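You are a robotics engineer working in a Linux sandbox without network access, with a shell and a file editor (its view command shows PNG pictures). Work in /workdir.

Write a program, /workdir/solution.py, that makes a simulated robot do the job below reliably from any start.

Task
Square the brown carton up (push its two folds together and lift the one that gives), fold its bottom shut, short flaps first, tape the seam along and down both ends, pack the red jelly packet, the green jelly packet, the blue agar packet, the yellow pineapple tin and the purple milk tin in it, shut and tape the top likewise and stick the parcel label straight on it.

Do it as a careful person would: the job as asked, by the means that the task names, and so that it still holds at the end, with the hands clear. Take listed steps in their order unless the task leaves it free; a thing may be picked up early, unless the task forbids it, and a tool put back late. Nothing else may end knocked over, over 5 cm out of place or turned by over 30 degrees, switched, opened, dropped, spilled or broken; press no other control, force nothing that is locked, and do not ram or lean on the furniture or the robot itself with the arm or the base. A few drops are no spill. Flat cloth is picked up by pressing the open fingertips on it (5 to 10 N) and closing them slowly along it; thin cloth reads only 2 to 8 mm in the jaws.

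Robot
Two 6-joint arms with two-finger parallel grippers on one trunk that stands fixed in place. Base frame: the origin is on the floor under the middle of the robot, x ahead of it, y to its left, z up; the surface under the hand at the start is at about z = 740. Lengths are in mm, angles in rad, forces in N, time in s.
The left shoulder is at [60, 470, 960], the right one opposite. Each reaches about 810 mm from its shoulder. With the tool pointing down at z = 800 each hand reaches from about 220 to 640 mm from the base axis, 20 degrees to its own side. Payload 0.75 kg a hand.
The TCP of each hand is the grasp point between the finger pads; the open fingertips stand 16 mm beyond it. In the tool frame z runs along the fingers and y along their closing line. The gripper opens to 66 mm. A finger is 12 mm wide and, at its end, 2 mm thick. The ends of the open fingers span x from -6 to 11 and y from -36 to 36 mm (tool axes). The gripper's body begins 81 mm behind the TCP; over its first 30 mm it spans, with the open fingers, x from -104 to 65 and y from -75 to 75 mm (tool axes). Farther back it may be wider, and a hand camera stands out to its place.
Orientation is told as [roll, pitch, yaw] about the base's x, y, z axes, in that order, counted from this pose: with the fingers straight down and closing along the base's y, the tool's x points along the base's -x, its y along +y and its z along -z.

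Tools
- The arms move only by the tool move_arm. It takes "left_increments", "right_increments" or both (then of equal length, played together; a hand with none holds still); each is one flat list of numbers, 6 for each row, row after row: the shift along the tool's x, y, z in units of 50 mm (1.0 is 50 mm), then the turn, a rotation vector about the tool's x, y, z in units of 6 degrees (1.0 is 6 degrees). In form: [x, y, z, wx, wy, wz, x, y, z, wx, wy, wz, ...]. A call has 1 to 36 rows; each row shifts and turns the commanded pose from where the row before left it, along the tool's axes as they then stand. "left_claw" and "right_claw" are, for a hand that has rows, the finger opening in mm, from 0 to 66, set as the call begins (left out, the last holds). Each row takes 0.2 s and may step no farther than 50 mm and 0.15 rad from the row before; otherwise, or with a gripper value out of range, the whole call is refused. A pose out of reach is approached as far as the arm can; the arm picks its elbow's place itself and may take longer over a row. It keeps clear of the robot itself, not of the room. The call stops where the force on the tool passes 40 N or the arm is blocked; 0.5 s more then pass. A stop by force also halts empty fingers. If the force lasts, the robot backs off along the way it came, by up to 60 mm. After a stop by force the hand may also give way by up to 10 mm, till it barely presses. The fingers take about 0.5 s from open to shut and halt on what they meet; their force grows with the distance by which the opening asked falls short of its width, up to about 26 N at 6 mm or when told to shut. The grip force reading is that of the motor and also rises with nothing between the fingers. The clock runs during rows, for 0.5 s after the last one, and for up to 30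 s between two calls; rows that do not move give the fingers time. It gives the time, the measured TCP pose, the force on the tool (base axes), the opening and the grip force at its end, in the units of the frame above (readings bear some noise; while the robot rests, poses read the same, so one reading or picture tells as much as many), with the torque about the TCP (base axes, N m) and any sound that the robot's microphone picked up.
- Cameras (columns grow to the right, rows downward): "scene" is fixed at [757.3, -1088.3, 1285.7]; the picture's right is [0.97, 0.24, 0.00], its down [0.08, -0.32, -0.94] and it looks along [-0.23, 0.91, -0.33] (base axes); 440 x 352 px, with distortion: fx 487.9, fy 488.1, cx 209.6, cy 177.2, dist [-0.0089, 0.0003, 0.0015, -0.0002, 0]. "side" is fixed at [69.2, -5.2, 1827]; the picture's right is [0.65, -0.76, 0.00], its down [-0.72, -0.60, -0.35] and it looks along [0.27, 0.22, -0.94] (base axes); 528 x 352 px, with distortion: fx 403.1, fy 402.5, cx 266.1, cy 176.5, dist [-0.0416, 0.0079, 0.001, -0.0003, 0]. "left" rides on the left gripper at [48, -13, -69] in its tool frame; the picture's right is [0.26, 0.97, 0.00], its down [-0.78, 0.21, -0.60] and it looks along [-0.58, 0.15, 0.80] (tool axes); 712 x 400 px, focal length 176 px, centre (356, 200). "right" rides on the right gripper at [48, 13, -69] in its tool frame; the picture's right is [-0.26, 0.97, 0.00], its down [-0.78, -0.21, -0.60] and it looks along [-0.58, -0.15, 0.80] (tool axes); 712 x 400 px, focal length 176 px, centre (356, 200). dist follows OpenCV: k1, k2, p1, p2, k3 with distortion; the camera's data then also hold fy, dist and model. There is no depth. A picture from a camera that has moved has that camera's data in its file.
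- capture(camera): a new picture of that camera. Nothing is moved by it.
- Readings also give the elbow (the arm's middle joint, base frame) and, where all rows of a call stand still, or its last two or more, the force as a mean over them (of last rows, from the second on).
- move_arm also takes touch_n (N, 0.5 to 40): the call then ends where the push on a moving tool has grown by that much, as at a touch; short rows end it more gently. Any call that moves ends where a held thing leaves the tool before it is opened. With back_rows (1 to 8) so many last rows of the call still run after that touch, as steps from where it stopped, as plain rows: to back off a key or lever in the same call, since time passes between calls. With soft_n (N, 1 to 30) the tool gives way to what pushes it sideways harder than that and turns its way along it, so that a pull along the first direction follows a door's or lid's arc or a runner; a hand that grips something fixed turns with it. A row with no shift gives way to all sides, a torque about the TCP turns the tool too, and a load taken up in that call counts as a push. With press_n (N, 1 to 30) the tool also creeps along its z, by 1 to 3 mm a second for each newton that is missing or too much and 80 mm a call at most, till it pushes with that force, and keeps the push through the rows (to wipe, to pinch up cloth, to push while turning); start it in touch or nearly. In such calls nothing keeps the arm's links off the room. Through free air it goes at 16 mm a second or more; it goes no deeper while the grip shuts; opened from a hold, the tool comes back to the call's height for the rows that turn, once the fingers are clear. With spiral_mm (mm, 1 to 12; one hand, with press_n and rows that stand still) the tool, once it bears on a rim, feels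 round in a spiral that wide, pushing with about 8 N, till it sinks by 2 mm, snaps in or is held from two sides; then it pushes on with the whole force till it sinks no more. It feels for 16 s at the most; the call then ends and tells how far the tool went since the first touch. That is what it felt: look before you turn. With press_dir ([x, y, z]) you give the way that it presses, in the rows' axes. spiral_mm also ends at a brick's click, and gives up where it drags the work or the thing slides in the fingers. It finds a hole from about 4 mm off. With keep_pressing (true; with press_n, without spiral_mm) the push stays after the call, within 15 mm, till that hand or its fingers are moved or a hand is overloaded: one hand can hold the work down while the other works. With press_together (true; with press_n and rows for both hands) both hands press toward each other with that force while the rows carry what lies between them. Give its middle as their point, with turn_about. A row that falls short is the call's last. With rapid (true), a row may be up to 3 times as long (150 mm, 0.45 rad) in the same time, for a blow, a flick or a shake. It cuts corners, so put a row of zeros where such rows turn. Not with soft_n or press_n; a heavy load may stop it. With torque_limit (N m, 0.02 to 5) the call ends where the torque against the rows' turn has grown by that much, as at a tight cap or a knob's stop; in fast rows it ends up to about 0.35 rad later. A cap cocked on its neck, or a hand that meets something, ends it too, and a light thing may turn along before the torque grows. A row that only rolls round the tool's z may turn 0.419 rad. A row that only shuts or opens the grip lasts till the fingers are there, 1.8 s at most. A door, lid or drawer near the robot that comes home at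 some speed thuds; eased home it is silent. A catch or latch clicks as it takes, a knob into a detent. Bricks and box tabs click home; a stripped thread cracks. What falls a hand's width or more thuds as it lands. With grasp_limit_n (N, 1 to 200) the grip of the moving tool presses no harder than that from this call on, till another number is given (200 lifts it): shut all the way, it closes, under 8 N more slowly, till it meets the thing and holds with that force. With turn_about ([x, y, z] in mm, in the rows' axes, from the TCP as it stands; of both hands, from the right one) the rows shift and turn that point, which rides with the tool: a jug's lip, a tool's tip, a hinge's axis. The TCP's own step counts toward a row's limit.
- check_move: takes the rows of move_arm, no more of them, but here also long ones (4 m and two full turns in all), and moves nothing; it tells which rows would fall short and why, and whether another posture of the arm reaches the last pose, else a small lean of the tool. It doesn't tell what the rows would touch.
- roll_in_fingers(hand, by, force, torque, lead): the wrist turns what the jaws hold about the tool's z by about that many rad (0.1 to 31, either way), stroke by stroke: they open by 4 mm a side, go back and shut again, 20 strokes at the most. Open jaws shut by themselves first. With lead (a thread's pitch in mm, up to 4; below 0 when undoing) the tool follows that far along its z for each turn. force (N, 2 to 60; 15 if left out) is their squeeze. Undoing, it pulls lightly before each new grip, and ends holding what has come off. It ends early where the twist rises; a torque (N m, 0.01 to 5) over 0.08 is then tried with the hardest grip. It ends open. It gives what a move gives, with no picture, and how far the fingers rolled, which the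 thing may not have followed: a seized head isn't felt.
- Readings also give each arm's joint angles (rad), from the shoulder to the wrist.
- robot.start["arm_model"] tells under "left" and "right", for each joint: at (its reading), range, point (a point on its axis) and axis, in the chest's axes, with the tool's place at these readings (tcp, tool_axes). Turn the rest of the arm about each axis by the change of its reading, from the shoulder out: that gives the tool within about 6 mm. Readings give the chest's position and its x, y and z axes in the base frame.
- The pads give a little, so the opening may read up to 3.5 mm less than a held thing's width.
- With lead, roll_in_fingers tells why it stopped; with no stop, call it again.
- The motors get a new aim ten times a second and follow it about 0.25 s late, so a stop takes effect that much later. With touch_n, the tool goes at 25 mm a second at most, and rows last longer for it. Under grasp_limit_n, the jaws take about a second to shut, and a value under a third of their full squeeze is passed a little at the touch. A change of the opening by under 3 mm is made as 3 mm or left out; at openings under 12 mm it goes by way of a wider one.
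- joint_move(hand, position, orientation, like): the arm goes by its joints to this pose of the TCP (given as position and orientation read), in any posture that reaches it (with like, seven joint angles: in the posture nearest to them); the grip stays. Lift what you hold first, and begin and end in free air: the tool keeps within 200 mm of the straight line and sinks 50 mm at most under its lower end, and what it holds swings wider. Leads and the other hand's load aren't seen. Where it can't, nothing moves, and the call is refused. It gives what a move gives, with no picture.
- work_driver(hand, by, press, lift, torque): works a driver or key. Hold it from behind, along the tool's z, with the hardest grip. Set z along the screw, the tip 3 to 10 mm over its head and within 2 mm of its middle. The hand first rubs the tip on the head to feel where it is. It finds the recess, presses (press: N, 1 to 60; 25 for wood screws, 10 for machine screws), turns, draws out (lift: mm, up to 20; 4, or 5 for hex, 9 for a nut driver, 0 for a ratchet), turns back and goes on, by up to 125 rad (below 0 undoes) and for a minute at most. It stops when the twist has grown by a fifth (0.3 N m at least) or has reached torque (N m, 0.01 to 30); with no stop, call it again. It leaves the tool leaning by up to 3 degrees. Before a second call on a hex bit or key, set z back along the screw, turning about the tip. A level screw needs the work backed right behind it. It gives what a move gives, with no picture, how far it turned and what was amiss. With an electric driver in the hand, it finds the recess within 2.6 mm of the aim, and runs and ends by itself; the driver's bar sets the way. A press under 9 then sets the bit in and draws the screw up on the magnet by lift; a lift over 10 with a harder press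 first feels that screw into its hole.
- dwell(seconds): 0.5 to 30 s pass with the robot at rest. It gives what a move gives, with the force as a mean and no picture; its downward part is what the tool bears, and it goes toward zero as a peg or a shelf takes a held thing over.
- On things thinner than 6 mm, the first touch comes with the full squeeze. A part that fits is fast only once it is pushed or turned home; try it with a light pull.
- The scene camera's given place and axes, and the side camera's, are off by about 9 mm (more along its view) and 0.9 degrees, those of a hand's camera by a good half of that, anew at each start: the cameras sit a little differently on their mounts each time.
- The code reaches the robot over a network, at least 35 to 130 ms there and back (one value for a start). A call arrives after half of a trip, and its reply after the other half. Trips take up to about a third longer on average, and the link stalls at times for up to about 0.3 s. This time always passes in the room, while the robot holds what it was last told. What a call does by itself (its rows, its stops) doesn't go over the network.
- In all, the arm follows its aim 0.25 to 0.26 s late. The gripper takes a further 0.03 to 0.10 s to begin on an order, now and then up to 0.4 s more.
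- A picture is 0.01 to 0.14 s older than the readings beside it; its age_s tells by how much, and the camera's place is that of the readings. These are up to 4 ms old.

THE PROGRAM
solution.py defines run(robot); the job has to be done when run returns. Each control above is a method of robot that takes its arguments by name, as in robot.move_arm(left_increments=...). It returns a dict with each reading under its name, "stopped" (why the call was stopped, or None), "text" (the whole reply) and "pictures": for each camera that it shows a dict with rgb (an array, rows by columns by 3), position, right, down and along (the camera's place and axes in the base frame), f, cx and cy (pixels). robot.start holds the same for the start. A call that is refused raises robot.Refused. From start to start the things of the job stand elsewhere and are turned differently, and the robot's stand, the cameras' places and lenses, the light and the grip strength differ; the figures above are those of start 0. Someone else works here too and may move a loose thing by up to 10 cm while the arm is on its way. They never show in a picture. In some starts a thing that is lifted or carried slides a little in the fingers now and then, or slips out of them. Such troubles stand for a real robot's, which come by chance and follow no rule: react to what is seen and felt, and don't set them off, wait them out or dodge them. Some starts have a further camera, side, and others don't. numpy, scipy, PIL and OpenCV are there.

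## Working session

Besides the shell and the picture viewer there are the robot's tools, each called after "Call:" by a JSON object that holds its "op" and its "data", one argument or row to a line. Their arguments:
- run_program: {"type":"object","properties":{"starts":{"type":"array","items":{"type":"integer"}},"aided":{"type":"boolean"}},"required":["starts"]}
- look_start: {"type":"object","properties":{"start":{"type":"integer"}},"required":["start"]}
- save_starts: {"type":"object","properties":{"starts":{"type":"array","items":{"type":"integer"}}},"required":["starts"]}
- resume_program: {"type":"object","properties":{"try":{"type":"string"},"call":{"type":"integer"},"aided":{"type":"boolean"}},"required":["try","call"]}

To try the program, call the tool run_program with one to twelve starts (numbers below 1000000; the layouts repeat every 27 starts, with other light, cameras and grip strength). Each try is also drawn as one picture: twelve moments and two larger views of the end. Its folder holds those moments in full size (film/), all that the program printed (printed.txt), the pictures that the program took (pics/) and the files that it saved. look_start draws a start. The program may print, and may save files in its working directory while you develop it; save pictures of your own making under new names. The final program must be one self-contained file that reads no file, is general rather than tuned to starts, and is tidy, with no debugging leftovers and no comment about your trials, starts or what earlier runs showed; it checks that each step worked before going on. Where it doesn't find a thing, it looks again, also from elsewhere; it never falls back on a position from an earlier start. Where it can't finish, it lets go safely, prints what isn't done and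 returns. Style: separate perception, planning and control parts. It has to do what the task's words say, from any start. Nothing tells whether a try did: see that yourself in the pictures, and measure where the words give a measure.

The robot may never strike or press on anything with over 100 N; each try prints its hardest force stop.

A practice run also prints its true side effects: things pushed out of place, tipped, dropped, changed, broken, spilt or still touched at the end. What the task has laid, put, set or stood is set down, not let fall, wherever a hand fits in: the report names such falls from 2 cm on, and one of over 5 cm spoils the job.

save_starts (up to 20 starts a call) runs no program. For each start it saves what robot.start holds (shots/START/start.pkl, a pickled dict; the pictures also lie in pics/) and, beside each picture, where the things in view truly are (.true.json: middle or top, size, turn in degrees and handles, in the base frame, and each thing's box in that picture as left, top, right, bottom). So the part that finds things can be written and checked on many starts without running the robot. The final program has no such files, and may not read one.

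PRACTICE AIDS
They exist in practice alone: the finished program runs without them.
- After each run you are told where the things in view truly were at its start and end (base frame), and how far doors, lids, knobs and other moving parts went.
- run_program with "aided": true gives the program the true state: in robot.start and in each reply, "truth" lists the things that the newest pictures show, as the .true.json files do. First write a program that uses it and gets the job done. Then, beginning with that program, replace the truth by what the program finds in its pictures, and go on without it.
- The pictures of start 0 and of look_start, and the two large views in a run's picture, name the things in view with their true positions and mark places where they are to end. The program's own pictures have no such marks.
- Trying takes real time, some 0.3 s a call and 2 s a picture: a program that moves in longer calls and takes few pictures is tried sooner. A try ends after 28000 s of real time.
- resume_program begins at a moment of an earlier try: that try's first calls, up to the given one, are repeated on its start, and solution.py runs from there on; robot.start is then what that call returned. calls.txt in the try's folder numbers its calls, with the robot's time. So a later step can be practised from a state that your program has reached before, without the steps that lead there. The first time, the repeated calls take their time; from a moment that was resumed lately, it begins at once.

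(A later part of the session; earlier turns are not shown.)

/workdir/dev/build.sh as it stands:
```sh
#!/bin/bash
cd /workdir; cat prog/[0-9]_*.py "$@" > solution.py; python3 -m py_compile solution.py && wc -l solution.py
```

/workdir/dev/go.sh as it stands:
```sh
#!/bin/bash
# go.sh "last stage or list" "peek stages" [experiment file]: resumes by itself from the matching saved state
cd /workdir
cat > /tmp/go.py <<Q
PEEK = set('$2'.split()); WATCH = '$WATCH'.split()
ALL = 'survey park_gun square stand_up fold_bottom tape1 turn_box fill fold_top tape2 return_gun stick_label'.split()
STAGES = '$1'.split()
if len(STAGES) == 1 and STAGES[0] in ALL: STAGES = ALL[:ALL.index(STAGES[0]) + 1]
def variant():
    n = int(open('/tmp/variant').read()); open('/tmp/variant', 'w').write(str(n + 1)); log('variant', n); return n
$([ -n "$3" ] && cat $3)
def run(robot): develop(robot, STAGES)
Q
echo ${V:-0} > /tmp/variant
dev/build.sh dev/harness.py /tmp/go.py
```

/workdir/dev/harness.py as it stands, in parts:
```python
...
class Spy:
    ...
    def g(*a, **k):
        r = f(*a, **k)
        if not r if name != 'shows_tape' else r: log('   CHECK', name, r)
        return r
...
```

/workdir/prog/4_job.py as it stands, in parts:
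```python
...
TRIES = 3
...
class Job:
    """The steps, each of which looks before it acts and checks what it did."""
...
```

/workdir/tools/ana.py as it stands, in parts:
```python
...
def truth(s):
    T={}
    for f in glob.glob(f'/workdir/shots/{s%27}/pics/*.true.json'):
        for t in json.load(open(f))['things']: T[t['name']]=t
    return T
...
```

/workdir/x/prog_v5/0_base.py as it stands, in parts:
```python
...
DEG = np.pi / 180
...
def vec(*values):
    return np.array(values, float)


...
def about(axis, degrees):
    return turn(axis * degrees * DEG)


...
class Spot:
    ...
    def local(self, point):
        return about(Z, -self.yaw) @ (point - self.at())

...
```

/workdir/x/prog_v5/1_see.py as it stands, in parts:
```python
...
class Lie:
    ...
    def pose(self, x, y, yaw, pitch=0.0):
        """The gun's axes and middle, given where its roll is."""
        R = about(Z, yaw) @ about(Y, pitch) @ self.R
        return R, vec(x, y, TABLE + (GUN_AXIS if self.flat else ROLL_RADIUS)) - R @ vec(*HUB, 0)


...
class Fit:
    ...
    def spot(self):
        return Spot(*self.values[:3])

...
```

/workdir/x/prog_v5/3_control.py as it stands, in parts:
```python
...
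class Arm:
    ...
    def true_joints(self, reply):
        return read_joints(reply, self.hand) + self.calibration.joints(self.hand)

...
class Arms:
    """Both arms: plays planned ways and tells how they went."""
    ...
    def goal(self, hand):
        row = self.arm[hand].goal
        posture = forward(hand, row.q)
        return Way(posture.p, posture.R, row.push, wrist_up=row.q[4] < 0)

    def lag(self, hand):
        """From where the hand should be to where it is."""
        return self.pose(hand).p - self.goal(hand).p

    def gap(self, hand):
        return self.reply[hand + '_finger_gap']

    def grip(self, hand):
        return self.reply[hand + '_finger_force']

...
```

View /workdir/view/a.png

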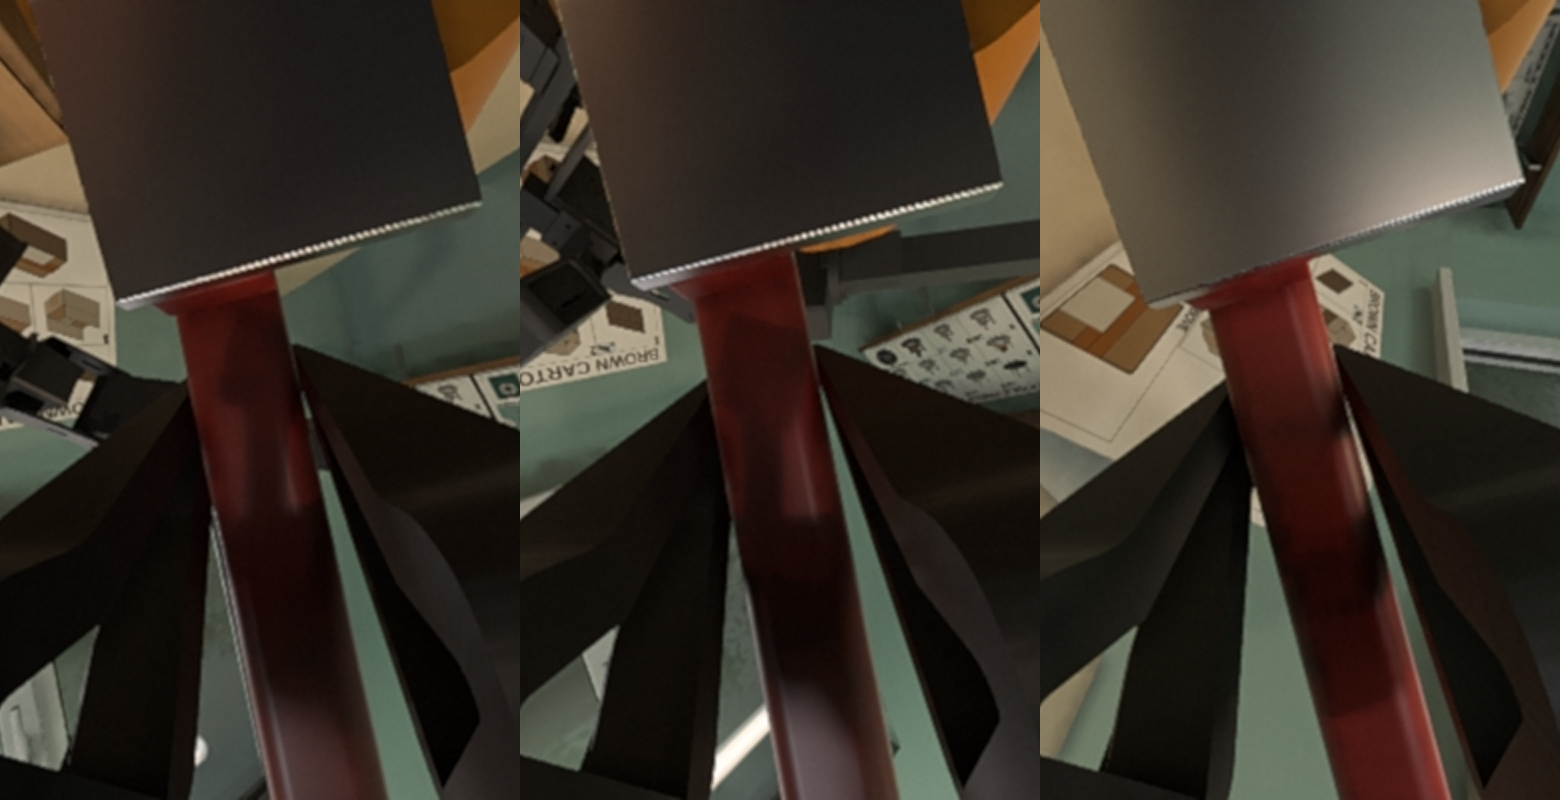

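```bash
cd /workdir && cat > x/seam4.py <<'Q'
_rep = Job.repeat
Job.repeat = lambda s, failure, act, done, tries=TRIES: _rep(s, failure, act, done, 2 if 'tape does' in failure else tries)
_dt = Job.draw_tape
def draw_tape(s, number):
    m = Arms.move; n = [0]
    def mv(a, ways, *x, **k):
        m(a, ways, *x, **k)
        if 'right' in ways:
            n[0] += 1
            if n[0] not in (1, 2, 3, 4, 6, 7, 8): return
            a.robot.capture(camera='right'); g = a.robot.seen.get('red tape gun'); b = a.robot.truth.get('brown carton inside')
            if n[0] == 6: a.robot.capture(camera='left')
            P = a.pose('right'); G = P.R @ s.hold.R; L = about(Z, -s.box.spot.yaw)
            row = dict(n=n[0], number=number, true=s.box.spot.local(vec(*g['centre'])), yaw=g['yaw'], tilt=g['tilt'], believed=s.box.spot.local(P.p + P.R @ vec(s.hold.x, 0, s.hold.z)),
                       btilt=np.arccos(G[2, 2]) / DEG, hold=astuple(s.hold), lag=L @ a.lag('right'), F=L @ vec(*a.reply['right_force']), gap=a.gap('right'), grip=a.grip('right'), box=b, spot=astuple(s.box.spot), top=s.box.top,
                       dq=a.arm['right'].true_joints(a.reply) - a.arm['right'].goal.q)
            with open('swing.pkl', 'ab') as f: pickle.dump(row, f)
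    Arms.move = mv
    try: _dt(s, number)
    finally: Arms.move = m
Job.draw_tape = draw_tape
Q
WATCH="gun" V=0 dev/go.sh tape1 "" x/seam4.py
```

```text
2732 solution.py
```

Call:
{"op": "run_program", "data": {
  "starts": [1024,1026,1030,1035,1038,1042,1043,1044,1046,1051],
  "aided": true
}}

```text
start 1024: the program ran to its end; ended at 361 s after 160 calls; force stops 0; side effects: none; picture: runs/164_start1024/film.png
truly, at the start (base frame, mm): brown carton middle [473.0, -40.0, 742.0], turned -86.0 degrees; red jelly packet middle [308.0, 233.0, 755.0], turned -90.0 degrees; brown carton inside top [434.0, -43.0, 818.0], turned -86.0 degrees; green jelly packet middle [408.0, 226.0, 755.0], turned -99.0 degrees; blue agar packet middle [388.0, 338.0, 752.0], turned -81.0 degrees; yellow pineapple tin middle [314.0, 324.0, 758.0], turned -75.0 degrees; purple milk tin middle [371.0, -487.0, 757.0], turned -74.0 degrees; parcel label middle [558.0, 215.0, 815.0], turned -97.0 degrees; brown carton back bottom flap middle [401.0, -196.0, 751.0], turned to 0.0 degrees (shut 90.0, open 0.0); brown carton right bottom flap middle [407.0, -226.0, 744.0], turned to -0.0 degrees (shut 90.0, open 0.0); brown carton back wall middle [484.0, -190.0, 751.0], turned to 178.0 degrees (shut 90.0, open 0.0); brown carton front bottom flap middle [390.0, -46.0, 742.0], turned to 0.0 degrees (shut 90.0, open 0.0); brown carton left bottom flap middle [392.0, -16.0, 748.0], turned to 0.0 degrees (shut 90.0, open 0.0); brown carton left wall middle [471.0, -10.0, 748.0], turned to 2.0 degrees (shut 90.0, open 0.0); brown carton back top flap middle [568.0, -184.0, 751.0], turned to 0.0 degrees (shut 90.0, open 0.0); label feeder middle [584.0, 212.0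, 777.0], turned -97.0 degrees
truly, at the end (base frame, mm): brown carton middle [347.0, -49.0, 861.0], turned -48.0 degrees; red jelly packet middle [308.0, 233.0, 755.0], turned -90.0 degrees; brown carton inside top [404.0, 3.0, 901.0], turned -48.0 degrees; green jelly packet middle [408.0, 226.0, 755.0], turned -99.0 degrees; blue agar packet middle [388.0, 338.0, 752.0], turned -81.0 degrees; yellow pineapple tin middle [314.0, 324.0, 758.0], turned -75.0 degrees; purple milk tin middle [371.0, -487.0, 757.0], turned -74.0 degrees; parcel label middle [558.0, 215.0, 815.0], turned -97.0 degrees; brown carton right bottom flap middle [453.0, -50.0, 898.0], turned to 97.3 degrees (shut 90.0, open 0.0); brown carton left bottom flap middle [359.0, 51.0, 898.0], turned to 97.2 degrees (shut 90.0, open 0.0); brown carton left wall middle [335.0, 80.0, 861.0], turned to 87.4 degrees (shut 90.0, open 0.0); brown carton right wall middle [477.0, -79.0, 861.0], turned to 87.4 degrees (shut 90.0, open 0.0); brown carton front bottom flap middle [375.0, -23.0, 907.0], turned to 90.5 degrees (shut 90.0, open 0.0); brown carton back bottom flap middle [437.0, 24.0, 907.0], turned to 90.5 degrees (shut 90.0, open 0.0); brown carton left top flap middle [335.0, 80.0, 782.0], turned to 0.0 degrees (shut 90.0, open 0.0); brown carton right top flap middle [477.0, -79.0, 782.0], turned to -0.0 degrees (shut 90.0, open 0.0)
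truly, parts that move: brown carton back bottom flap turns from 90 (shut) to 0 (open) degrees: 0 at the start, 0 to 90.5 on the way, 90.5 at the end; brown carton right bottom flap turns from 90 (shut) to 0 (open) degrees: -0 at the start, -0.6 to 172 on the way, 97.3 at the end; brown carton back wall turns from 90 (shut) to 0 (open) degrees: 178 at the start, 45 to 178 on the way, 92.6 at the end; brown carton front bottom flap turns from 90 (shut) to 0 (open) degrees: 0 at the start, 0 to 90.5 on the way, 90.5 at the end; brown carton left bottom flap turns from 90 (shut) to 0 (open) degrees: 0 at the start, -1.3 to 172 on the way, 97.2 at the end; brown carton left wall turns from 90 (shut) to 0 (open) degrees: 2 at the start, 2 to 135 on the way, 87.4 at the end; brown carton back top flap turns from 90 (shut) to 0 (open) degrees: 0 at the start, -0.9 to 1.2 on the way, 0.5 at the end; brown carton front top flap turns from 90 (shut) to 0 (open) degrees: 0 at the start, 0 to 1 on the way, 1 at the end
survey 36; park_gun 52; square 77; stand_up 93; fold_bottom 109; tape1 160;

start 1026: the program ran to its end; ended at 354 s after 162 calls; force stops 0; side effects: none; picture: runs/164_start1026/film.png
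truly, at the start (base frame, mm): red jelly packet middle [320.0, 434.0, 755.0], turned -92.0 degrees; brown carton inside top [425.0, 193.0, 818.0], turned -98.0 degrees; green jelly packet middle [415.0, 393.0, 755.0], turned -104.0 degrees; blue agar packet middle [442.0, 517.0, 752.0], turned -71.0 degrees; yellow pineapple tin middle [337.0, 554.0, 758.0], turned -89.0 degrees; purple milk tin middle [399.0, -297.0, 757.0], turned -102.0 degrees; parcel label middle [558.0, 443.0, 815.0], turned -109.0 degrees; brown carton back bottom flap middle [360.0, 51.0, 751.0], turned to 0.0 degrees (shut 90.0, open 0.0); brown carton right bottom flap middle [360.0, 21.0, 744.0], turned to -0.0 degrees (shut 90.0, open 0.0); brown carton back wall middle [443.0, 39.0, 751.0], turned to 178.0 degrees (shut 90.0, open 0.0); brown carton right wall middle [439.0, 9.0, 744.0], turned to 2.0 degrees (shut 90.0, open 0.0); brown carton left bottom flap middle [389.0, 229.0, 748.0], turned to 0.0 degrees (shut 90.0, open 0.0); brown carton front bottom flap middle [381.0, 200.0, 742.0], turned to 0.0 degrees (shut 90.0, open 0.0); brown carton right top flap middle [518.0, -2.0, 744.0], turned to -0.0 degrees (shut 90.0, open 0.0); brown carton back top flap middle [526.0, 28.0, 751.0], turned to 0.0 degrees (shut 90.0, open 0.0); red tape gun middle [460.0, -165.0, 769.0], turned 10.0 degrees
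truly, at the end (base frame, mm): brown carton middle [344.0, -41.0, 861.0], turned -47.0 degrees; red jelly packet middle [320.0, 434.0, 755.0], turned -92.0 degrees; brown carton inside top [401.0, 11.0, 901.0], turned -47.0 degrees; green jelly packet middle [415.0, 393.0, 755.0], turned -104.0 degrees; blue agar packet middle [442.0, 517.0, 752.0], turned -71.0 degrees; yellow pineapple tin middle [337.0, 554.0, 758.0], turned -89.0 degrees; purple milk tin middle [367.0, -309.0, 757.0], turned -127.0 degrees; parcel label middle [558.0, 443.0, 815.0], turned -109.0 degrees; brown carton left bottom flap middle [355.0, 59.0, 898.0], turned to 98.5 degrees (shut 90.0, open 0.0); brown carton right bottom flap middle [451.0, -41.0, 898.0], turned to 97.5 degrees (shut 90.0, open 0.0); brown carton left wall middle [331.0, 87.0, 861.0], turned to 87.5 degrees (shut 90.0, open 0.0); brown carton right wall middle [475.0, -70.0, 861.0], turned to 87.5 degrees (shut 90.0, open 0.0); brown carton front bottom flap middle [372.0, -15.0, 907.0], turned to 90.5 degrees (shut 90.0, open 0.0); brown carton back bottom flap middle [433.0, 32.0, 907.0], turned to 90.5 degrees (shut 90.0, open 0.0); brown carton left top flap middle [331.0, 87.0, 782.0], turned to 0.0 degrees (shut 90.0, open 0.0); brown carton back wall middle [461.0, 58.0, 861.0], turned to 92.5 degrees (shut 90.0, open 0.0)
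truly, parts that move: brown carton back bottom flap turns from 90 (shut) to 0 (open) degrees: 0 at the start, 0 to 90.5 on the way, 90.5 at the end; brown carton right bottom flap turns from 90 (shut) to 0 (open) degrees: -0 at the start, -1.3 to 172 on the way, 97.5 at the end; brown carton back wall turns from 90 (shut) to 0 (open) degrees: 178 at the start, 45 to 178 on the way, 92.5 at the end; brown carton right wall turns from 90 (shut) to 0 (open) degrees: 2 at the start, 2 to 135 on the way, 87.5 at the end; brown carton left bottom flap turns from 90 (shut) to 0 (open) degrees: 0 at the start, -1 to 172 on the way, 98.5 at the end; brown carton front bottom flap turns from 90 (shut) to 0 (open) degrees: 0 at the start, 0 to 90.6 on the way, 90.5 at the end; brown carton right top flap turns from 90 (shut) to 0 (open) degrees: -0 at the start, -0 to -0 on the way, -0 at the end; brown carton back top flap turns from 90 (shut) to 0 (open) degrees: 0 at the start, 0 to 1.4 on the way, 0.4 at the end
survey 36; park_gun 52; square 79; stand_up 95; fold_bottom 111; tape1 162;

start 1030: the program ran to its end; ended at 362 s after 160 calls; force stops 0; side effects: none; picture: runs/164_start1030/film.png
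truly, at the start (base frame, mm): brown carton middle [482.0, -19.0, 742.0], turned -80.0 degrees; red jelly packet middle [306.0, 181.0, 755.0], turned -79.0 degrees; brown carton inside top [443.0, -26.0, 818.0], turned -80.0 degrees; green jelly packet middle [397.0, 225.0, 755.0], turned -103.0 degrees; blue agar packet middle [428.0, 332.0, 752.0], turned -68.0 degrees; yellow pineapple tin middle [312.0, 337.0, 758.0], turned -91.0 degrees; purple milk tin middle [370.0, -501.0, 757.0], turned -76.0 degrees; parcel label middle [577.0, 294.0, 815.0], turned -110.0 degrees; brown carton back bottom flap middle [424.0, -181.0, 751.0], turned to 0.0 degrees (shut 90.0, open 0.0); brown carton front bottom flap middle [399.0, -33.0, 742.0], turned to 0.0 degrees (shut 90.0, open 0.0); brown carton left bottom flap middle [398.0, -3.0, 748.0], turned to 0.0 degrees (shut 90.0, open 0.0); label feeder middle [602.0, 286.0, 777.0], turned -110.0 degrees; brown carton back wall middle [507.0, -167.0, 751.0], turned to 178.0 degrees (shut 90.0, open 0.0); brown carton left wall middle [477.0, 11.0, 748.0], turned to 2.0 degrees (shut 90.0, open 0.0); brown carton back top flap middle [590.0, -153.0, 751.0], turned to 0.0 degrees (shut 90.0, open 0.0); brown carton left top flap middle [556.0, 24.0, 748.0], turned to 0.0 degrees (shut 90.0, open 0.0)
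truly, at the end (base frame, mm): brown carton middle [340.0, -46.0, 861.0], turned -47.0 degrees; red jelly packet middle [306.0, 181.0, 755.0], turned -79.0 degrees; brown carton inside top [396.0, 7.0, 901.0], turned -47.0 degrees; green jelly packet middle [397.0, 225.0, 755.0], turned -103.0 degrees; blue agar packet middle [428.0, 332.0, 752.0], turned -68.0 degrees; yellow pineapple tin middle [312.0, 337.0, 758.0], turned -91.0 degrees; purple milk tin middle [370.0, -501.0, 757.0], turned -76.0 degrees; parcel label middle [577.0, 294.0, 815.0], turned -110.0 degrees; brown carton right bottom flap middle [446.0, -45.0, 899.0], turned to 96.7 degrees (shut 90.0, open 0.0); brown carton left bottom flap middle [350.0, 54.0, 897.0], turned to 98.8 degrees (shut 90.0, open 0.0); brown carton left wall middle [325.0, 83.0, 861.0], turned to 87.5 degrees (shut 90.0, open 0.0); brown carton right wall middle [471.0, -73.0, 861.0], turned to 87.5 degrees (shut 90.0, open 0.0); brown carton front bottom flap middle [368.0, -20.0, 907.0], turned to 90.5 degrees (shut 90.0, open 0.0); brown carton back bottom flap middle [429.0, 29.0, 907.0], turned to 90.5 degrees (shut 90.0, open 0.0); brown carton left top flap middle [325.0, 83.0, 782.0], turned to 0.0 degrees (shut 90.0, open 0.0); brown carton right top flap middle [471.0, -74.0, 782.0], turned to -0.0 degrees (shut 90.0, open 0.0)
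truly, parts that move: brown carton back bottom flap turns from 90 (shut) to 0 (open) degrees: 0 at the start, 0 to 90.5 on the way, 90.5 at the end; brown carton front bottom flap turns from 90 (shut) to 0 (open) degrees: 0 at the start, 0 to 90.6 on the way, 90.5 at the end; brown carton left bottom flap turns from 90 (shut) to 0 (open) degrees: 0 at the start, -0.3 to 172 on the way, 98.8 at the end; brown carton back wall turns from 90 (shut) to 0 (open) degrees: 178 at the start, 45 to 178 on the way, 92.5 at the end; brown carton left wall turns from 90 (shut) to 0 (open) degrees: 2 at the start, 2 to 135 on the way, 87.5 at the end; brown carton back top flap turns from 90 (shut) to 0 (open) degrees: 0 at the start, -1.2 to 1.1 on the way, 0.2 at the end; brown carton left top flap turns from 90 (shut) to 0 (open) degrees: 0 at the start, 0 to 0 on the way, 0 at the end; brown carton right bottom flap turns from 90 (shut) to 0 (open) degrees: -0 at the start, -0.1 to 172 on the way, 96.7 at the end
survey 36; park_gun 52; square 77; stand_up 93; fold_bottom 109; tape1 160;

start 1035: the program ran to its end; ended at 352 s after 160 calls; force stops 0; side effects: none; picture: runs/164_start1035/film.png
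truly, at the start (base frame, mm): brown carton middle [444.0, 38.0, 742.0], turned -95.0 degrees; red jelly packet middle [331.0, 286.0, 755.0], turned -94.0 degrees; brown carton inside top [404.0, 41.0, 818.0], turned -95.0 degrees; green jelly packet middle [411.0, 271.0, 755.0], turned -94.0 degrees; blue agar packet middle [436.0, 370.0, 752.0], turned -93.0 degrees; yellow pineapple tin middle [321.0, 373.0, 758.0], turned -80.0 degrees; purple milk tin middle [376.0, -450.0, 757.0], turned -90.0 degrees; parcel label middle [526.0, 297.0, 815.0], turned -101.0 degrees; brown carton back bottom flap middle [348.0, -105.0, 751.0], turned to 0.0 degrees (shut 90.0, open 0.0); brown carton back wall middle [432.0, -112.0, 751.0], turned to 178.0 degrees (shut 90.0, open 0.0); brown carton front bottom flap middle [360.0, 44.0, 742.0], turned to 0.0 degrees (shut 90.0, open 0.0); brown carton left bottom flap middle [367.0, 74.0, 748.0], turned to 0.0 degrees (shut 90.0, open 0.0); brown carton back top flap middle [516.0, -118.0, 751.0], turned to 0.0 degrees (shut 90.0, open 0.0); brown carton left wall middle [446.0, 68.0, 748.0], turned to 2.0 degrees (shut 90.0, open 0.0); label feeder middle [552.0, 292.0, 777.0], turned -101.0 degrees; brown carton front top flap middle [528.0, 31.0, 742.0], turned to 0.0 degrees (shut 90.0, open 0.0)
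truly, at the end (base frame, mm): brown carton middle [344.0, -39.0, 861.0], turned -48.0 degrees; red jelly packet middle [331.0, 286.0, 755.0], turned -94.0 degrees; brown carton inside top [401.0, 12.0, 901.0], turned -48.0 degrees; green jelly packet middle [411.0, 271.0, 755.0], turned -94.0 degrees; blue agar packet middle [436.0, 370.0, 752.0], turned -93.0 degrees; yellow pineapple tin middle [321.0, 373.0, 758.0], turned -80.0 degrees; purple milk tin middle [376.0, -450.0, 757.0], turned -90.0 degrees; parcel label middle [526.0, 297.0, 815.0], turned -101.0 degrees; brown carton right bottom flap middle [451.0, -40.0, 898.0], turned to 98.0 degrees (shut 90.0, open 0.0); brown carton left bottom flap middle [355.0, 60.0, 897.0], turned to 99.3 degrees (shut 90.0, open 0.0); brown carton left wall middle [331.0, 89.0, 861.0], turned to 87.5 degrees (shut 90.0, open 0.0); brown carton right wall middle [475.0, -69.0, 861.0], turned to 87.5 degrees (shut 90.0, open 0.0); brown carton front bottom flap middle [372.0, -14.0, 907.0], turned to 90.5 degrees (shut 90.0, open 0.0); brown carton back bottom flap middle [434.0, 33.0, 907.0], turned to 90.5 degrees (shut 90.0, open 0.0); brown carton left top flap middle [331.0, 89.0, 782.0], turned to 0.0 degrees (shut 90.0, open 0.0); brown carton right top flap middle [475.0, -69.0, 782.0], turned to -0.0 degrees (shut 90.0, open 0.0)
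truly, parts that move: brown carton back bottom flap turns from 90 (shut) to 0 (open) degrees: 0 at the start, -1.5 to 90.5 on the way, 90.5 at the end; brown carton back wall turns from 90 (shut) to 0 (open) degrees: 178 at the start, 45 to 178 on the way, 92.5 at the end; brown carton front bottom flap turns from 90 (shut) to 0 (open) degrees: 0 at the start, -1.3 to 90.6 on the way, 90.5 at the end; brown carton left bottom flap turns from 90 (shut) to 0 (open) degrees: 0 at the start, -0.6 to 172 on the way, 99.3 at the end; brown carton back top flap turns from 90 (shut) to 0 (open) degrees: 0 at the start, 0 to 1.4 on the way, 1 at the end; brown carton left wall turns from 90 (shut) to 0 (open) degrees: 2 at the start, 2 to 135 on the way, 87.5 at the end; brown carton front top flap turns from 90 (shut) to 0 (open) degrees: 0 at the start, 0 to 1.8 on the way, 0.9 at the end; brown carton left top flap turns from 90 (shut) to 0 (open) degrees: 0 at the start, 0 to 0 on the way, 0 at the end
survey 36; park_gun 52; square 77; stand_up 93; fold_bottom 109; tape1 160;

start 1038: the program ran to its end; ended at 461 s after 209 calls; force stops 0; side effects: none; picture: runs/164_start1038/film.png
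truly, at the start (base frame, mm): brown carton middle [483.0, 33.0, 742.0], turned -91.0 degrees; red jelly packet middle [393.0, 280.0, 755.0], turned -98.0 degrees; brown carton inside top [443.0, 34.0, 818.0], turned -91.0 degrees; green jelly packet middle [465.0, 260.0, 755.0], turned -90.0 degrees; blue agar packet middle [460.0, 370.0, 752.0], turned -89.0 degrees; yellow pineapple tin middle [370.0, 399.0, 758.0], turned -107.0 degrees; purple milk tin middle [435.0, -427.0, 757.0], turned -86.0 degrees; parcel label middle [596.0, 315.0, 815.0], turned -115.0 degrees; label feeder middle [620.0, 304.0, 777.0], turned -115.0 degrees; brown carton front bottom flap middle [399.0, 34.0, 742.0], turned to 0.0 degrees (shut 90.0, open 0.0); brown carton back bottom flap middle [397.0, -116.0, 751.0], turned to 0.0 degrees (shut 90.0, open 0.0); brown carton left bottom flap middle [403.0, 64.0, 748.0], turned to 0.0 degrees (shut 90.0, open 0.0); brown carton right bottom flap middle [401.0, -146.0, 744.0], turned to -0.0 degrees (shut 90.0, open 0.0); brown carton left wall middle [483.0, 63.0, 748.0], turned to 2.0 degrees (shut 90.0, open 0.0); brown carton back wall middle [481.0, -117.0, 751.0], turned to 178.0 degrees (shut 90.0, open 0.0); brown carton right wall middle [481.0, -147.0, 744.0], turned to 2.0 degrees (shut 90.0, open 0.0)
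truly, at the end (base frame, mm): brown carton middle [347.0, -54.0, 861.0], turned -51.0 degrees; red jelly packet middle [393.0, 280.0, 755.0], turned -98.0 degrees; brown carton inside top [407.0, -6.0, 901.0], turned -51.0 degrees; green jelly packet middle [465.0, 260.0, 755.0], turned -90.0 degrees; blue agar packet middle [460.0, 370.0, 752.0], turned -89.0 degrees; yellow pineapple tin middle [370.0, 399.0, 758.0], turned -107.0 degrees; purple milk tin middle [393.0, -437.0, 757.0], turned -111.0 degrees; parcel label middle [596.0, 315.0, 815.0], turned -115.0 degrees; brown carton front bottom flap middle [371.0, -35.0, 930.0], turned to 53.4 degrees (shut 90.0, open 0.0); brown carton left bottom flap middle [364.0, 44.0, 898.0], turned to 98.0 degrees (shut 90.0, open 0.0); brown carton back bottom flap middle [447.0, 18.0, 930.0], turned to 53.4 degrees (shut 90.0, open 0.0); brown carton right bottom flap middle [453.0, -62.0, 898.0], turned to 97.7 degrees (shut 90.0, open 0.0); brown carton left wall middle [342.0, 75.0, 861.0], turned to 87.4 degrees (shut 90.0, open 0.0); brown carton right wall middle [475.0, -92.0, 861.0], turned to 87.4 degrees (shut 90.0, open 0.0); brown carton back wall middle [471.0, 37.0, 861.0], turned to 92.6 degrees (shut 90.0, open 0.0); brown carton left top flap middle [342.0, 75.0, 782.0], turned to 0.0 degrees (shut 90.0, open 0.0)
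truly, parts that move: brown carton front bottom flap turns from 90 (shut) to 0 (open) degrees: 0 at the start, -0.1 to 90.6 on the way, 53.4 at the end; brown carton back bottom flap turns from 90 (shut) to 0 (open) degrees: 0 at the start, -0.1 to 90.6 on the way, 53.4 at the end; brown carton left bottom flap turns from 90 (shut) to 0 (open) degrees: 0 at the start, -0.3 to 172 on the way, 98 at the end; brown carton right bottom flap turns from 90 (shut) to 0 (open) degrees: -0 at the start, -1.2 to 172 on the way, 97.7 at the end; brown carton left wall turns from 90 (shut) to 0 (open) degrees: 2 at the start, 2 to 135 on the way, 87.4 at the end; brown carton back wall turns from 90 (shut) to 0 (open) degrees: 178 at the start, 45 to 178 on the way, 92.6 at the end; brown carton right wall turns from 90 (shut) to 0 (open) degrees: 2 at the start, 2 to 135 on the way, 87.4 at the end; brown carton back top flap turns from 90 (shut) to 0 (open) degrees: 0 at the start, -2.1 to 1 on the way, -1.4 at the end
survey 36; park_gun 54; square 80; stand_up 96; fold_bottom 112; TROUBLE tape1 Trouble('the tape does not hold')

start 1042: the program ran to its end; ended at 357 s after 161 calls; force stops 0; side effects: none; picture: runs/164_start1042/film.png
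truly, at the start (base frame, mm): brown carton middle [457.0, 63.0, 742.0], turned -92.0 degrees; red jelly packet middle [325.0, 286.0, 755.0], turned -85.0 degrees; brown carton inside top [418.0, 64.0, 818.0], turned -92.0 degrees; green jelly packet middle [406.0, 285.0, 755.0], turned -99.0 degrees; blue agar packet middle [421.0, 435.0, 752.0], turned -120.0 degrees; yellow pineapple tin middle [304.0, 443.0, 758.0], turned -89.0 degrees; purple milk tin middle [347.0, -398.0, 757.0], turned -109.0 degrees; parcel label middle [537.0, 374.0, 815.0], turned -75.0 degrees; brown carton back bottom flap middle [369.0, -85.0, 751.0], turned to 0.0 degrees (shut 90.0, open 0.0); brown carton back wall middle [452.0, -87.0, 751.0], turned to 178.0 degrees (shut 90.0, open 0.0); brown carton front bottom flap middle [373.0, 65.0, 742.0], turned to 0.0 degrees (shut 90.0, open 0.0); brown carton left bottom flap middle [378.0, 95.0, 748.0], turned to 0.0 degrees (shut 90.0, open 0.0); brown carton left wall middle [458.0, 93.0, 748.0], turned to 2.0 degrees (shut 90.0, open 0.0); brown carton back top flap middle [536.0, -90.0, 751.0], turned to 0.0 degrees (shut 90.0, open 0.0); label feeder middle [562.0, 381.0, 777.0], turned -75.0 degrees; red tape gun middle [460.0, -265.0, 769.0], turned 10.0 degrees
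truly, at the end (base frame, mm): brown carton middle [339.0, -43.0, 861.0], turned -47.0 degrees; red jelly packet middle [325.0, 286.0, 755.0], turned -85.0 degrees; brown carton inside top [396.0, 9.0, 901.0], turned -47.0 degrees; green jelly packet middle [406.0, 285.0, 755.0], turned -99.0 degrees; blue agar packet middle [421.0, 435.0, 752.0], turned -120.0 degrees; yellow pineapple tin middle [304.0, 443.0, 758.0], turned -89.0 degrees; purple milk tin middle [347.0, -398.0, 757.0], turned -109.0 degrees; parcel label middle [537.0, 374.0, 815.0], turned -75.0 degrees; brown carton right bottom flap middle [446.0, -44.0, 898.0], turned to 98.0 degrees (shut 90.0, open 0.0); brown carton left bottom flap middle [350.0, 56.0, 898.0], turned to 98.3 degrees (shut 90.0, open 0.0); brown carton left wall middle [326.0, 85.0, 861.0], turned to 87.4 degrees (shut 90.0, open 0.0); brown carton right wall middle [470.0, -72.0, 861.0], turned to 87.4 degrees (shut 90.0, open 0.0); brown carton front bottom flap middle [367.0, -18.0, 907.0], turned to 90.5 degrees (shut 90.0, open 0.0); brown carton back bottom flap middle [428.0, 30.0, 907.0], turned to 90.5 degrees (shut 90.0, open 0.0); brown carton left top flap middle [326.0, 85.0, 782.0], turned to 0.0 degrees (shut 90.0, open 0.0); brown carton right top flap middle [470.0, -73.0, 782.0], turned to -0.0 degrees (shut 90.0, open 0.0)
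truly, parts that move: brown carton back bottom flap turns from 90 (shut) to 0 (open) degrees: 0 at the start, 0 to 90.5 on the way, 90.5 at the end; brown carton back wall turns from 90 (shut) to 0 (open) degrees: 178 at the start, 45 to 178 on the way, 92.6 at the end; brown carton front bottom flap turns from 90 (shut) to 0 (open) degrees: 0 at the start, 0 to 90.6 on the way, 90.5 at the end; brown carton left bottom flap turns from 90 (shut) to 0 (open) degrees: 0 at the start, -1.1 to 172 on the way, 98.3 at the end; brown carton left wall turns from 90 (shut) to 0 (open) degrees: 2 at the start, 2 to 135 on the way, 87.4 at the end; brown carton back top flap turns from 90 (shut) to 0 (open) degrees: 0 at the start, 0 to 1.5 on the way, 0.5 at the end; brown carton left top flap turns from 90 (shut) to 0 (open) degrees: 0 at the start, 0 to 0 on the way, 0 at the end; brown carton right wall turns from 90 (shut) to 0 (open) degrees: 2 at the start, 2 to 90.3 on the way, 87.4 at the end
survey 36; park_gun 52; square 78; stand_up 94; fold_bottom 110; tape1 161;

start 1043: the program ran to its end; ended at 351 s after 162 calls; force stops 0; side effects: none; picture: runs/164_start1043/film.png
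truly, at the start (base frame, mm): brown carton middle [448.0, 168.0, 742.0], turned -100.0 degrees; red jelly packet middle [298.0, 417.0, 755.0], turned -104.0 degrees; brown carton inside top [409.0, 175.0, 818.0], turned -100.0 degrees; green jelly packet middle [393.0, 399.0, 755.0], turned -89.0 degrees; blue agar packet middle [416.0, 523.0, 752.0], turned -105.0 degrees; yellow pineapple tin middle [336.0, 528.0, 758.0], turned -67.0 degrees; purple milk tin middle [347.0, -293.0, 757.0], turned -88.0 degrees; parcel label middle [531.0, 457.0, 815.0], turned -76.0 degrees; brown carton back bottom flap middle [341.0, 35.0, 751.0], turned to 0.0 degrees (shut 90.0, open 0.0); brown carton right bottom flap middle [340.0, 4.0, 744.0], turned to -0.0 degrees (shut 90.0, open 0.0); brown carton back wall middle [423.0, 21.0, 751.0], turned to 178.0 degrees (shut 90.0, open 0.0); brown carton right wall middle [418.0, -9.0, 744.0], turned to 2.0 degrees (shut 90.0, open 0.0); brown carton front bottom flap middle [366.0, 182.0, 742.0], turned to 0.0 degrees (shut 90.0, open 0.0); brown carton left bottom flap middle [375.0, 212.0, 748.0], turned to 0.0 degrees (shut 90.0, open 0.0); label feeder middle [556.0, 463.0, 777.0], turned -76.0 degrees; brown carton back top flap middle [506.0, 7.0, 751.0], turned to 0.0 degrees (shut 90.0, open 0.0)
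truly, at the end (base frame, mm): brown carton middle [348.0, -49.0, 861.0], turned -49.0 degrees; red jelly packet middle [298.0, 417.0, 755.0], turned -104.0 degrees; brown carton inside top [406.0, 1.0, 901.0], turned -49.0 degrees; green jelly packet middle [393.0, 399.0, 755.0], turned -89.0 degrees; blue agar packet middle [416.0, 523.0, 752.0], turned -105.0 degrees; yellow pineapple tin middle [336.0, 528.0, 758.0], turned -67.0 degrees; purple milk tin middle [347.0, -293.0, 757.0], turned -88.0 degrees; parcel label middle [531.0, 457.0, 815.0], turned -76.0 degrees; brown carton right bottom flap middle [454.0, -52.0, 897.0], turned to 99.5 degrees (shut 90.0, open 0.0); brown carton left bottom flap middle [361.0, 50.0, 897.0], turned to 99.9 degrees (shut 90.0, open 0.0); brown carton left wall middle [338.0, 80.0, 861.0], turned to 87.5 degrees (shut 90.0, open 0.0); brown carton right wall middle [478.0, -82.0, 861.0], turned to 87.5 degrees (shut 90.0, open 0.0); brown carton front bottom flap middle [376.0, -24.0, 907.0], turned to 90.6 degrees (shut 90.0, open 0.0); brown carton back bottom flap middle [439.0, 22.0, 907.0], turned to 90.6 degrees (shut 90.0, open 0.0); brown carton left top flap middle [338.0, 80.0, 782.0], turned to 0.0 degrees (shut 90.0, open 0.0); brown carton right top flap middle [478.0, -82.0, 782.0], turned to -0.2 degrees (shut 90.0, open 0.0)
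truly, parts that move: brown carton back bottom flap turns from 90 (shut) to 0 (open) degrees: 0 at the start, -1.5 to 90.6 on the way, 90.6 at the end; brown carton right bottom flap turns from 90 (shut) to 0 (open) degrees: -0 at the start, -1.4 to 172 on the way, 99.5 at the end; brown carton back wall turns from 90 (shut) to 0 (open) degrees: 178 at the start, 45 to 178 on the way, 92.5 at the end; brown carton right wall turns from 90 (shut) to 0 (open) degrees: 2 at the start, 2 to 135 on the way, 87.5 at the end; brown carton front bottom flap turns from 90 (shut) to 0 (open) degrees: 0 at the start, -1.1 to 90.6 on the way, 90.6 at the end; brown carton left bottom flap turns from 90 (shut) to 0 (open) degrees: 0 at the start, -0.3 to 172 on the way, 99.9 at the end; brown carton back top flap turns from 90 (shut) to 0 (open) degrees: 0 at the start, -1.5 to 0.5 on the way, 0.5 at the end; brown carton left wall turns from 90 (shut) to 0 (open) degrees: 2 at the start, 2 to 135 on the way, 87.5 at the end
survey 36; park_gun 52; square 79; stand_up 95; fold_bottom 111; tape1 162;

start 1044: the program ran to its end; ended at 495 s after 236 calls; force stops 0; side effects: none; picture: runs/164_start1044/film.png
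truly, at the start (base frame, mm): red jelly packet middle [362.0, 437.0, 755.0], turned -110.0 degrees; brown carton inside top [460.0, 197.0, 818.0], turned -111.0 degrees; green jelly packet middle [448.0, 411.0, 755.0], turned -86.0 degrees; blue agar packet middle [477.0, 528.0, 752.0], turned -67.0 degrees; yellow pineapple tin middle [351.0, 531.0, 758.0], turned -106.0 degrees; purple milk tin middle [423.0, -285.0, 757.0], turned -108.0 degrees; parcel label middle [577.0, 463.0, 815.0], turned -76.0 degrees; brown carton right bottom flap middle [357.0, 44.0, 744.0], turned to -0.0 degrees (shut 90.0, open 0.0); brown carton back bottom flap middle [364.0, 74.0, 751.0], turned to 0.0 degrees (shut 90.0, open 0.0); brown carton right wall middle [431.0, 15.0, 744.0], turned to 2.0 degrees (shut 90.0, open 0.0); brown carton back wall middle [442.0, 43.0, 751.0], turned to 178.0 degrees (shut 90.0, open 0.0); brown carton left bottom flap middle [433.0, 240.0, 748.0], turned to 0.0 degrees (shut 90.0, open 0.0); brown carton right top flap middle [506.0, -14.0, 744.0], turned to -0.0 degrees (shut 90.0, open 0.0); brown carton front bottom flap middle [419.0, 213.0, 742.0], turned to 0.0 degrees (shut 90.0, open 0.0); brown carton back top flap middle [521.0, 13.0, 751.0], turned to 0.0 degrees (shut 90.0, open 0.0); brown carton left wall middle [508.0, 211.0, 748.0], turned to 2.0 degrees (shut 90.0, open 0.0)
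truly, at the end (base frame, mm): brown carton middle [341.0, -53.0, 861.0], turned -46.0 degrees; red jelly packet middle [362.0, 437.0, 755.0], turned -110.0 degrees; brown carton inside top [396.0, 0.0, 901.0], turned -46.0 degrees; green jelly packet middle [448.0, 411.0, 755.0], turned -86.0 degrees; blue agar packet middle [477.0, 528.0, 752.0], turned -67.0 degrees; yellow pineapple tin middle [351.0, 531.0, 758.0], turned -106.0 degrees; purple milk tin middle [425.0, -277.0, 757.0], turned -108.0 degrees; parcel label middle [577.0, 463.0, 815.0], turned -76.0 degrees; brown carton left bottom flap middle [350.0, 46.0, 899.0], turned to 96.5 degrees (shut 90.0, open 0.0); brown carton right bottom flap middle [447.0, -52.0, 898.0], turned to 98.1 degrees (shut 90.0, open 0.0); brown carton left wall middle [325.0, 75.0, 861.0], turned to 87.5 degrees (shut 90.0, open 0.0); brown carton right wall middle [472.0, -80.0, 861.0], turned to 87.5 degrees (shut 90.0, open 0.0); brown carton front bottom flap middle [368.0, -27.0, 907.0], turned to 90.5 degrees (shut 90.0, open 0.0); brown carton back bottom flap middle [429.0, 22.0, 907.0], turned to 90.5 degrees (shut 90.0, open 0.0); brown carton left top flap middle [325.0, 75.0, 782.0], turned to 0.0 degrees (shut 90.0, open 0.0); brown carton back wall middle [456.0, 48.0, 861.0], turned to 92.5 degrees (shut 90.0, open 0.0)
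truly, parts that move: brown carton right bottom flap turns from 90 (shut) to 0 (open) degrees: -0 at the start, -0.7 to 172 on the way, 98.1 at the end; brown carton back bottom flap turns from 90 (shut) to 0 (open) degrees: 0 at the start, 0 to 90.5 on the way, 90.5 at the end; brown carton right wall turns from 90 (shut) to 0 (open) degrees: 2 at the start, 2 to 135 on the way, 87.5 at the end; brown carton back wall turns from 90 (shut) to 0 (open) degrees: 178 at the start, 45 to 178 on the way, 92.5 at the end; brown carton left bottom flap turns from 90 (shut) to 0 (open) degrees: 0 at the start, -0.6 to 172 on the way, 96.5 at the end; brown carton right top flap turns from 90 (shut) to 0 (open) degrees: -0 at the start, -0 to -0 on the way, 0 at the end; brown carton front bottom flap turns from 90 (shut) to 0 (open) degrees: 0 at the start, 0 to 90.5 on the way, 90.5 at the end; brown carton back top flap turns from 90 (shut) to 0 (open) degrees: 0 at the start, -0.8 to 0.5 on the way, 0.4 at the end
survey 36; park_gun 52; square 105; stand_up 121; fold_bottom 137; tape1 236;

start 1046: the program ran to its end; ended at 355 s after 161 calls; force stops 0; side effects: none; picture: runs/164_start1046/film.png
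truly, at the start (base frame, mm): brown carton middle [475.0, 131.0, 742.0], turned -102.0 degrees; red jelly packet middle [341.0, 387.0, 755.0], turned -102.0 degrees; brown carton inside top [437.0, 140.0, 818.0], turned -102.0 degrees; green jelly packet middle [415.0, 360.0, 755.0], turned -90.0 degrees; blue agar packet middle [426.0, 471.0, 752.0], turned -73.0 degrees; yellow pineapple tin middle [315.0, 492.0, 758.0], turned -105.0 degrees; purple milk tin middle [403.0, -343.0, 757.0], turned -108.0 degrees; parcel label middle [553.0, 422.0, 815.0], turned -100.0 degrees; label feeder middle [578.0, 418.0, 777.0], turned -100.0 degrees; brown carton left bottom flap middle [404.0, 178.0, 748.0], turned to 0.0 degrees (shut 90.0, open 0.0); brown carton left wall middle [482.0, 160.0, 748.0], turned to 2.0 degrees (shut 90.0, open 0.0); brown carton front bottom flap middle [393.0, 149.0, 742.0], turned to 0.0 degrees (shut 90.0, open 0.0); red tape gun middle [460.0, -215.0, 769.0], turned 10.0 degrees; brown carton left top flap middle [560.0, 143.0, 748.0], turned to 0.0 degrees (shut 90.0, open 0.0)
truly, at the end (base frame, mm): brown carton middle [348.0, -43.0, 861.0], turned -49.0 degrees; red jelly packet middle [341.0, 387.0, 755.0], turned -102.0 degrees; brown carton inside top [406.0, 8.0, 901.0], turned -49.0 degrees; green jelly packet middle [415.0, 360.0, 755.0], turned -90.0 degrees; blue agar packet middle [426.0, 471.0, 752.0], turned -73.0 degrees; yellow pineapple tin middle [315.0, 492.0, 758.0], turned -105.0 degrees; purple milk tin middle [396.0, -343.0, 757.0], turned -115.0 degrees; parcel label middle [553.0, 422.0, 815.0], turned -100.0 degrees; brown carton right bottom flap middle [455.0, -45.0, 897.0], turned to 98.7 degrees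 (shut 90.0, open 0.0); brown carton left bottom flap middle [361.0, 57.0, 896.0], turned to 101.6 degrees (shut 90.0, open 0.0); brown carton left wall middle [337.0, 86.0, 861.0], turned to 87.5 degrees (shut 90.0, open 0.0); brown carton right wall middle [479.0, -74.0, 861.0], turned to 87.5 degrees (shut 90.0, open 0.0); brown carton front bottom flap middle [377.0, -17.0, 907.0], turned to 90.6 degrees (shut 90.0, open 0.0); brown carton back bottom flap middle [439.0, 29.0, 907.0], turned to 90.5 degrees (shut 90.0, open 0.0); brown carton left top flap middle [337.0, 86.0, 782.0], turned to 0.0 degrees (shut 90.0, open 0.0); brown carton right top flap middle [479.0, -74.0, 782.0], turned to -0.2 degrees (shut 90.0, open 0.0)
truly, parts that move: brown carton left bottom flap turns from 90 (shut) to 0 (open) degrees: 0 at the start, -1.1 to 172 on the way, 101.6 at the end; brown carton left wall turns from 90 (shut) to 0 (open) degrees: 2 at the start, 2 to 135 on the way, 87.5 at the end; brown carton front bottom flap turns from 90 (shut) to 0 (open) degrees: 0 at the start, -1.4 to 90.7 on the way, 90.6 at the end; brown carton left top flap turns from 90 (shut) to 0 (open) degrees: 0 at the start, 0 to 0 on the way, 0 at the end; brown carton front top flap turns from 90 (shut) to 0 (open) degrees: 0 at the start, -0.8 to 1.5 on the way, 1.5 at the end; brown carton back bottom flap turns from 90 (shut) to 0 (open) degrees: 0 at the start, -1.5 to 90.5 on the way, 90.5 at the end; brown carton right wall turns from 90 (shut) to 0 (open) degrees: 2 at the start, 2 to 135 on the way, 87.5 at the end; brown carton back top flap turns from 90 (shut) to 0 (open) degrees: 0 at the start, 0 to 4.4 on the way, 0.5 at the end
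survey 36; park_gun 52; square 78; stand_up 94; fold_bottom 110; tape1 161;

start 1051: the program ran to its end; ended at 367 s after 160 calls; force stops 0; side effects: none; picture: runs/164_start1051/film.png
truly, at the start (base frame, mm): brown carton middle [473.0, -40.0, 742.0], turned -86.0 degrees; red jelly packet middle [308.0, 233.0, 755.0], turned -90.0 degrees; brown carton inside top [434.0, -43.0, 818.0], turned -86.0 degrees; green jelly packet middle [408.0, 226.0, 755.0], turned -99.0 degrees; blue agar packet middle [388.0, 338.0, 752.0], turned -81.0 degrees; yellow pineapple tin middle [314.0, 324.0, 758.0], turned -75.0 degrees; purple milk tin middle [371.0, -487.0, 757.0], turned -74.0 degrees; parcel label middle [558.0, 215.0, 815.0], turned -97.0 degrees; brown carton front bottom flap middle [390.0, -46.0, 742.0], turned to 0.0 degrees (shut 90.0, open 0.0); brown carton back bottom flap middle [401.0, -196.0, 751.0], turned to 0.0 degrees (shut 90.0, open 0.0); brown carton left bottom flap middle [392.0, -16.0, 748.0], turned to 0.0 degrees (shut 90.0, open 0.0); brown carton right bottom flap middle [407.0, -226.0, 744.0], turned to -0.0 degrees (shut 90.0, open 0.0); brown carton back wall middle [484.0, -190.0, 751.0], turned to 178.0 degrees (shut 90.0, open 0.0); brown carton left wall middle [471.0, -10.0, 748.0], turned to 2.0 degrees (shut 90.0, open 0.0); label feeder middle [584.0, 212.0, 777.0], turned -97.0 degrees; brown carton left top flap middle [551.0, -4.0, 748.0], turned to 0.0 degrees (shut 90.0, open 0.0)
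truly, at the end (base frame, mm): brown carton middle [353.0, -45.0, 861.0], turned -49.0 degrees; red jelly packet middle [308.0, 233.0, 755.0], turned -90.0 degrees; brown carton inside top [411.0, 5.0, 901.0], turned -49.0 degrees; green jelly packet middle [408.0, 226.0, 755.0], turned -99.0 degrees; blue agar packet middle [388.0, 338.0, 752.0], turned -81.0 degrees; yellow pineapple tin middle [314.0, 324.0, 758.0], turned -75.0 degrees; purple milk tin middle [371.0, -487.0, 757.0], turned -74.0 degrees; parcel label middle [558.0, 215.0, 815.0], turned -97.0 degrees; brown carton left bottom flap middle [367.0, 54.0, 898.0], turned to 98.0 degrees (shut 90.0, open 0.0); brown carton right bottom flap middle [460.0, -49.0, 898.0], turned to 98.0 degrees (shut 90.0, open 0.0); brown carton left wall middle [343.0, 84.0, 861.0], turned to 87.5 degrees (shut 90.0, open 0.0); brown carton right wall middle [483.0, -78.0, 861.0], turned to 87.5 degrees (shut 90.0, open 0.0); brown carton front bottom flap middle [382.0, -20.0, 907.0], turned to 90.5 degrees (shut 90.0, open 0.0); brown carton back bottom flap middle [445.0, 25.0, 907.0], turned to 90.5 degrees (shut 90.0, open 0.0); brown carton left top flap middle [343.0, 84.0, 782.0], turned to 0.0 degrees (shut 90.0, open 0.0); brown carton back wall middle [473.0, 50.0, 861.0], turned to 92.5 degrees (shut 90.0, open 0.0)
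truly, parts that move: brown carton front bottom flap turns from 90 (shut) to 0 (open) degrees: 0 at the start, 0 to 90.6 on the way, 90.5 at the end; brown carton back bottom flap turns from 90 (shut) to 0 (open) degrees: 0 at the start, -0.1 to 90.5 on the way, 90.5 at the end; brown carton left bottom flap turns from 90 (shut) to 0 (open) degrees: 0 at the start, -1.1 to 172 on the way, 98 at the end; brown carton right bottom flap turns from 90 (shut) to 0 (open) degrees: -0 at the start, -1.6 to 172 on the way, 98 at the end; brown carton back wall turns from 90 (shut) to 0 (open) degrees: 178 at the start, 45 to 178 on the way, 92.5 at the end; brown carton left wall turns from 90 (shut) to 0 (open) degrees: 2 at the start, 2 to 135 on the way, 87.5 at the end; brown carton left top flap turns from 90 (shut) to 0 (open) degrees: 0 at the start, 0 to 0 on the way, 0 at the end; brown carton back top flap turns from 90 (shut) to 0 (open) degrees: 0 at the start, -0.1 to 1.6 on the way, -0.1 at the end
survey 36; park_gun 52; square 77; stand_up 93; fold_bottom 109; tape1 160;
```

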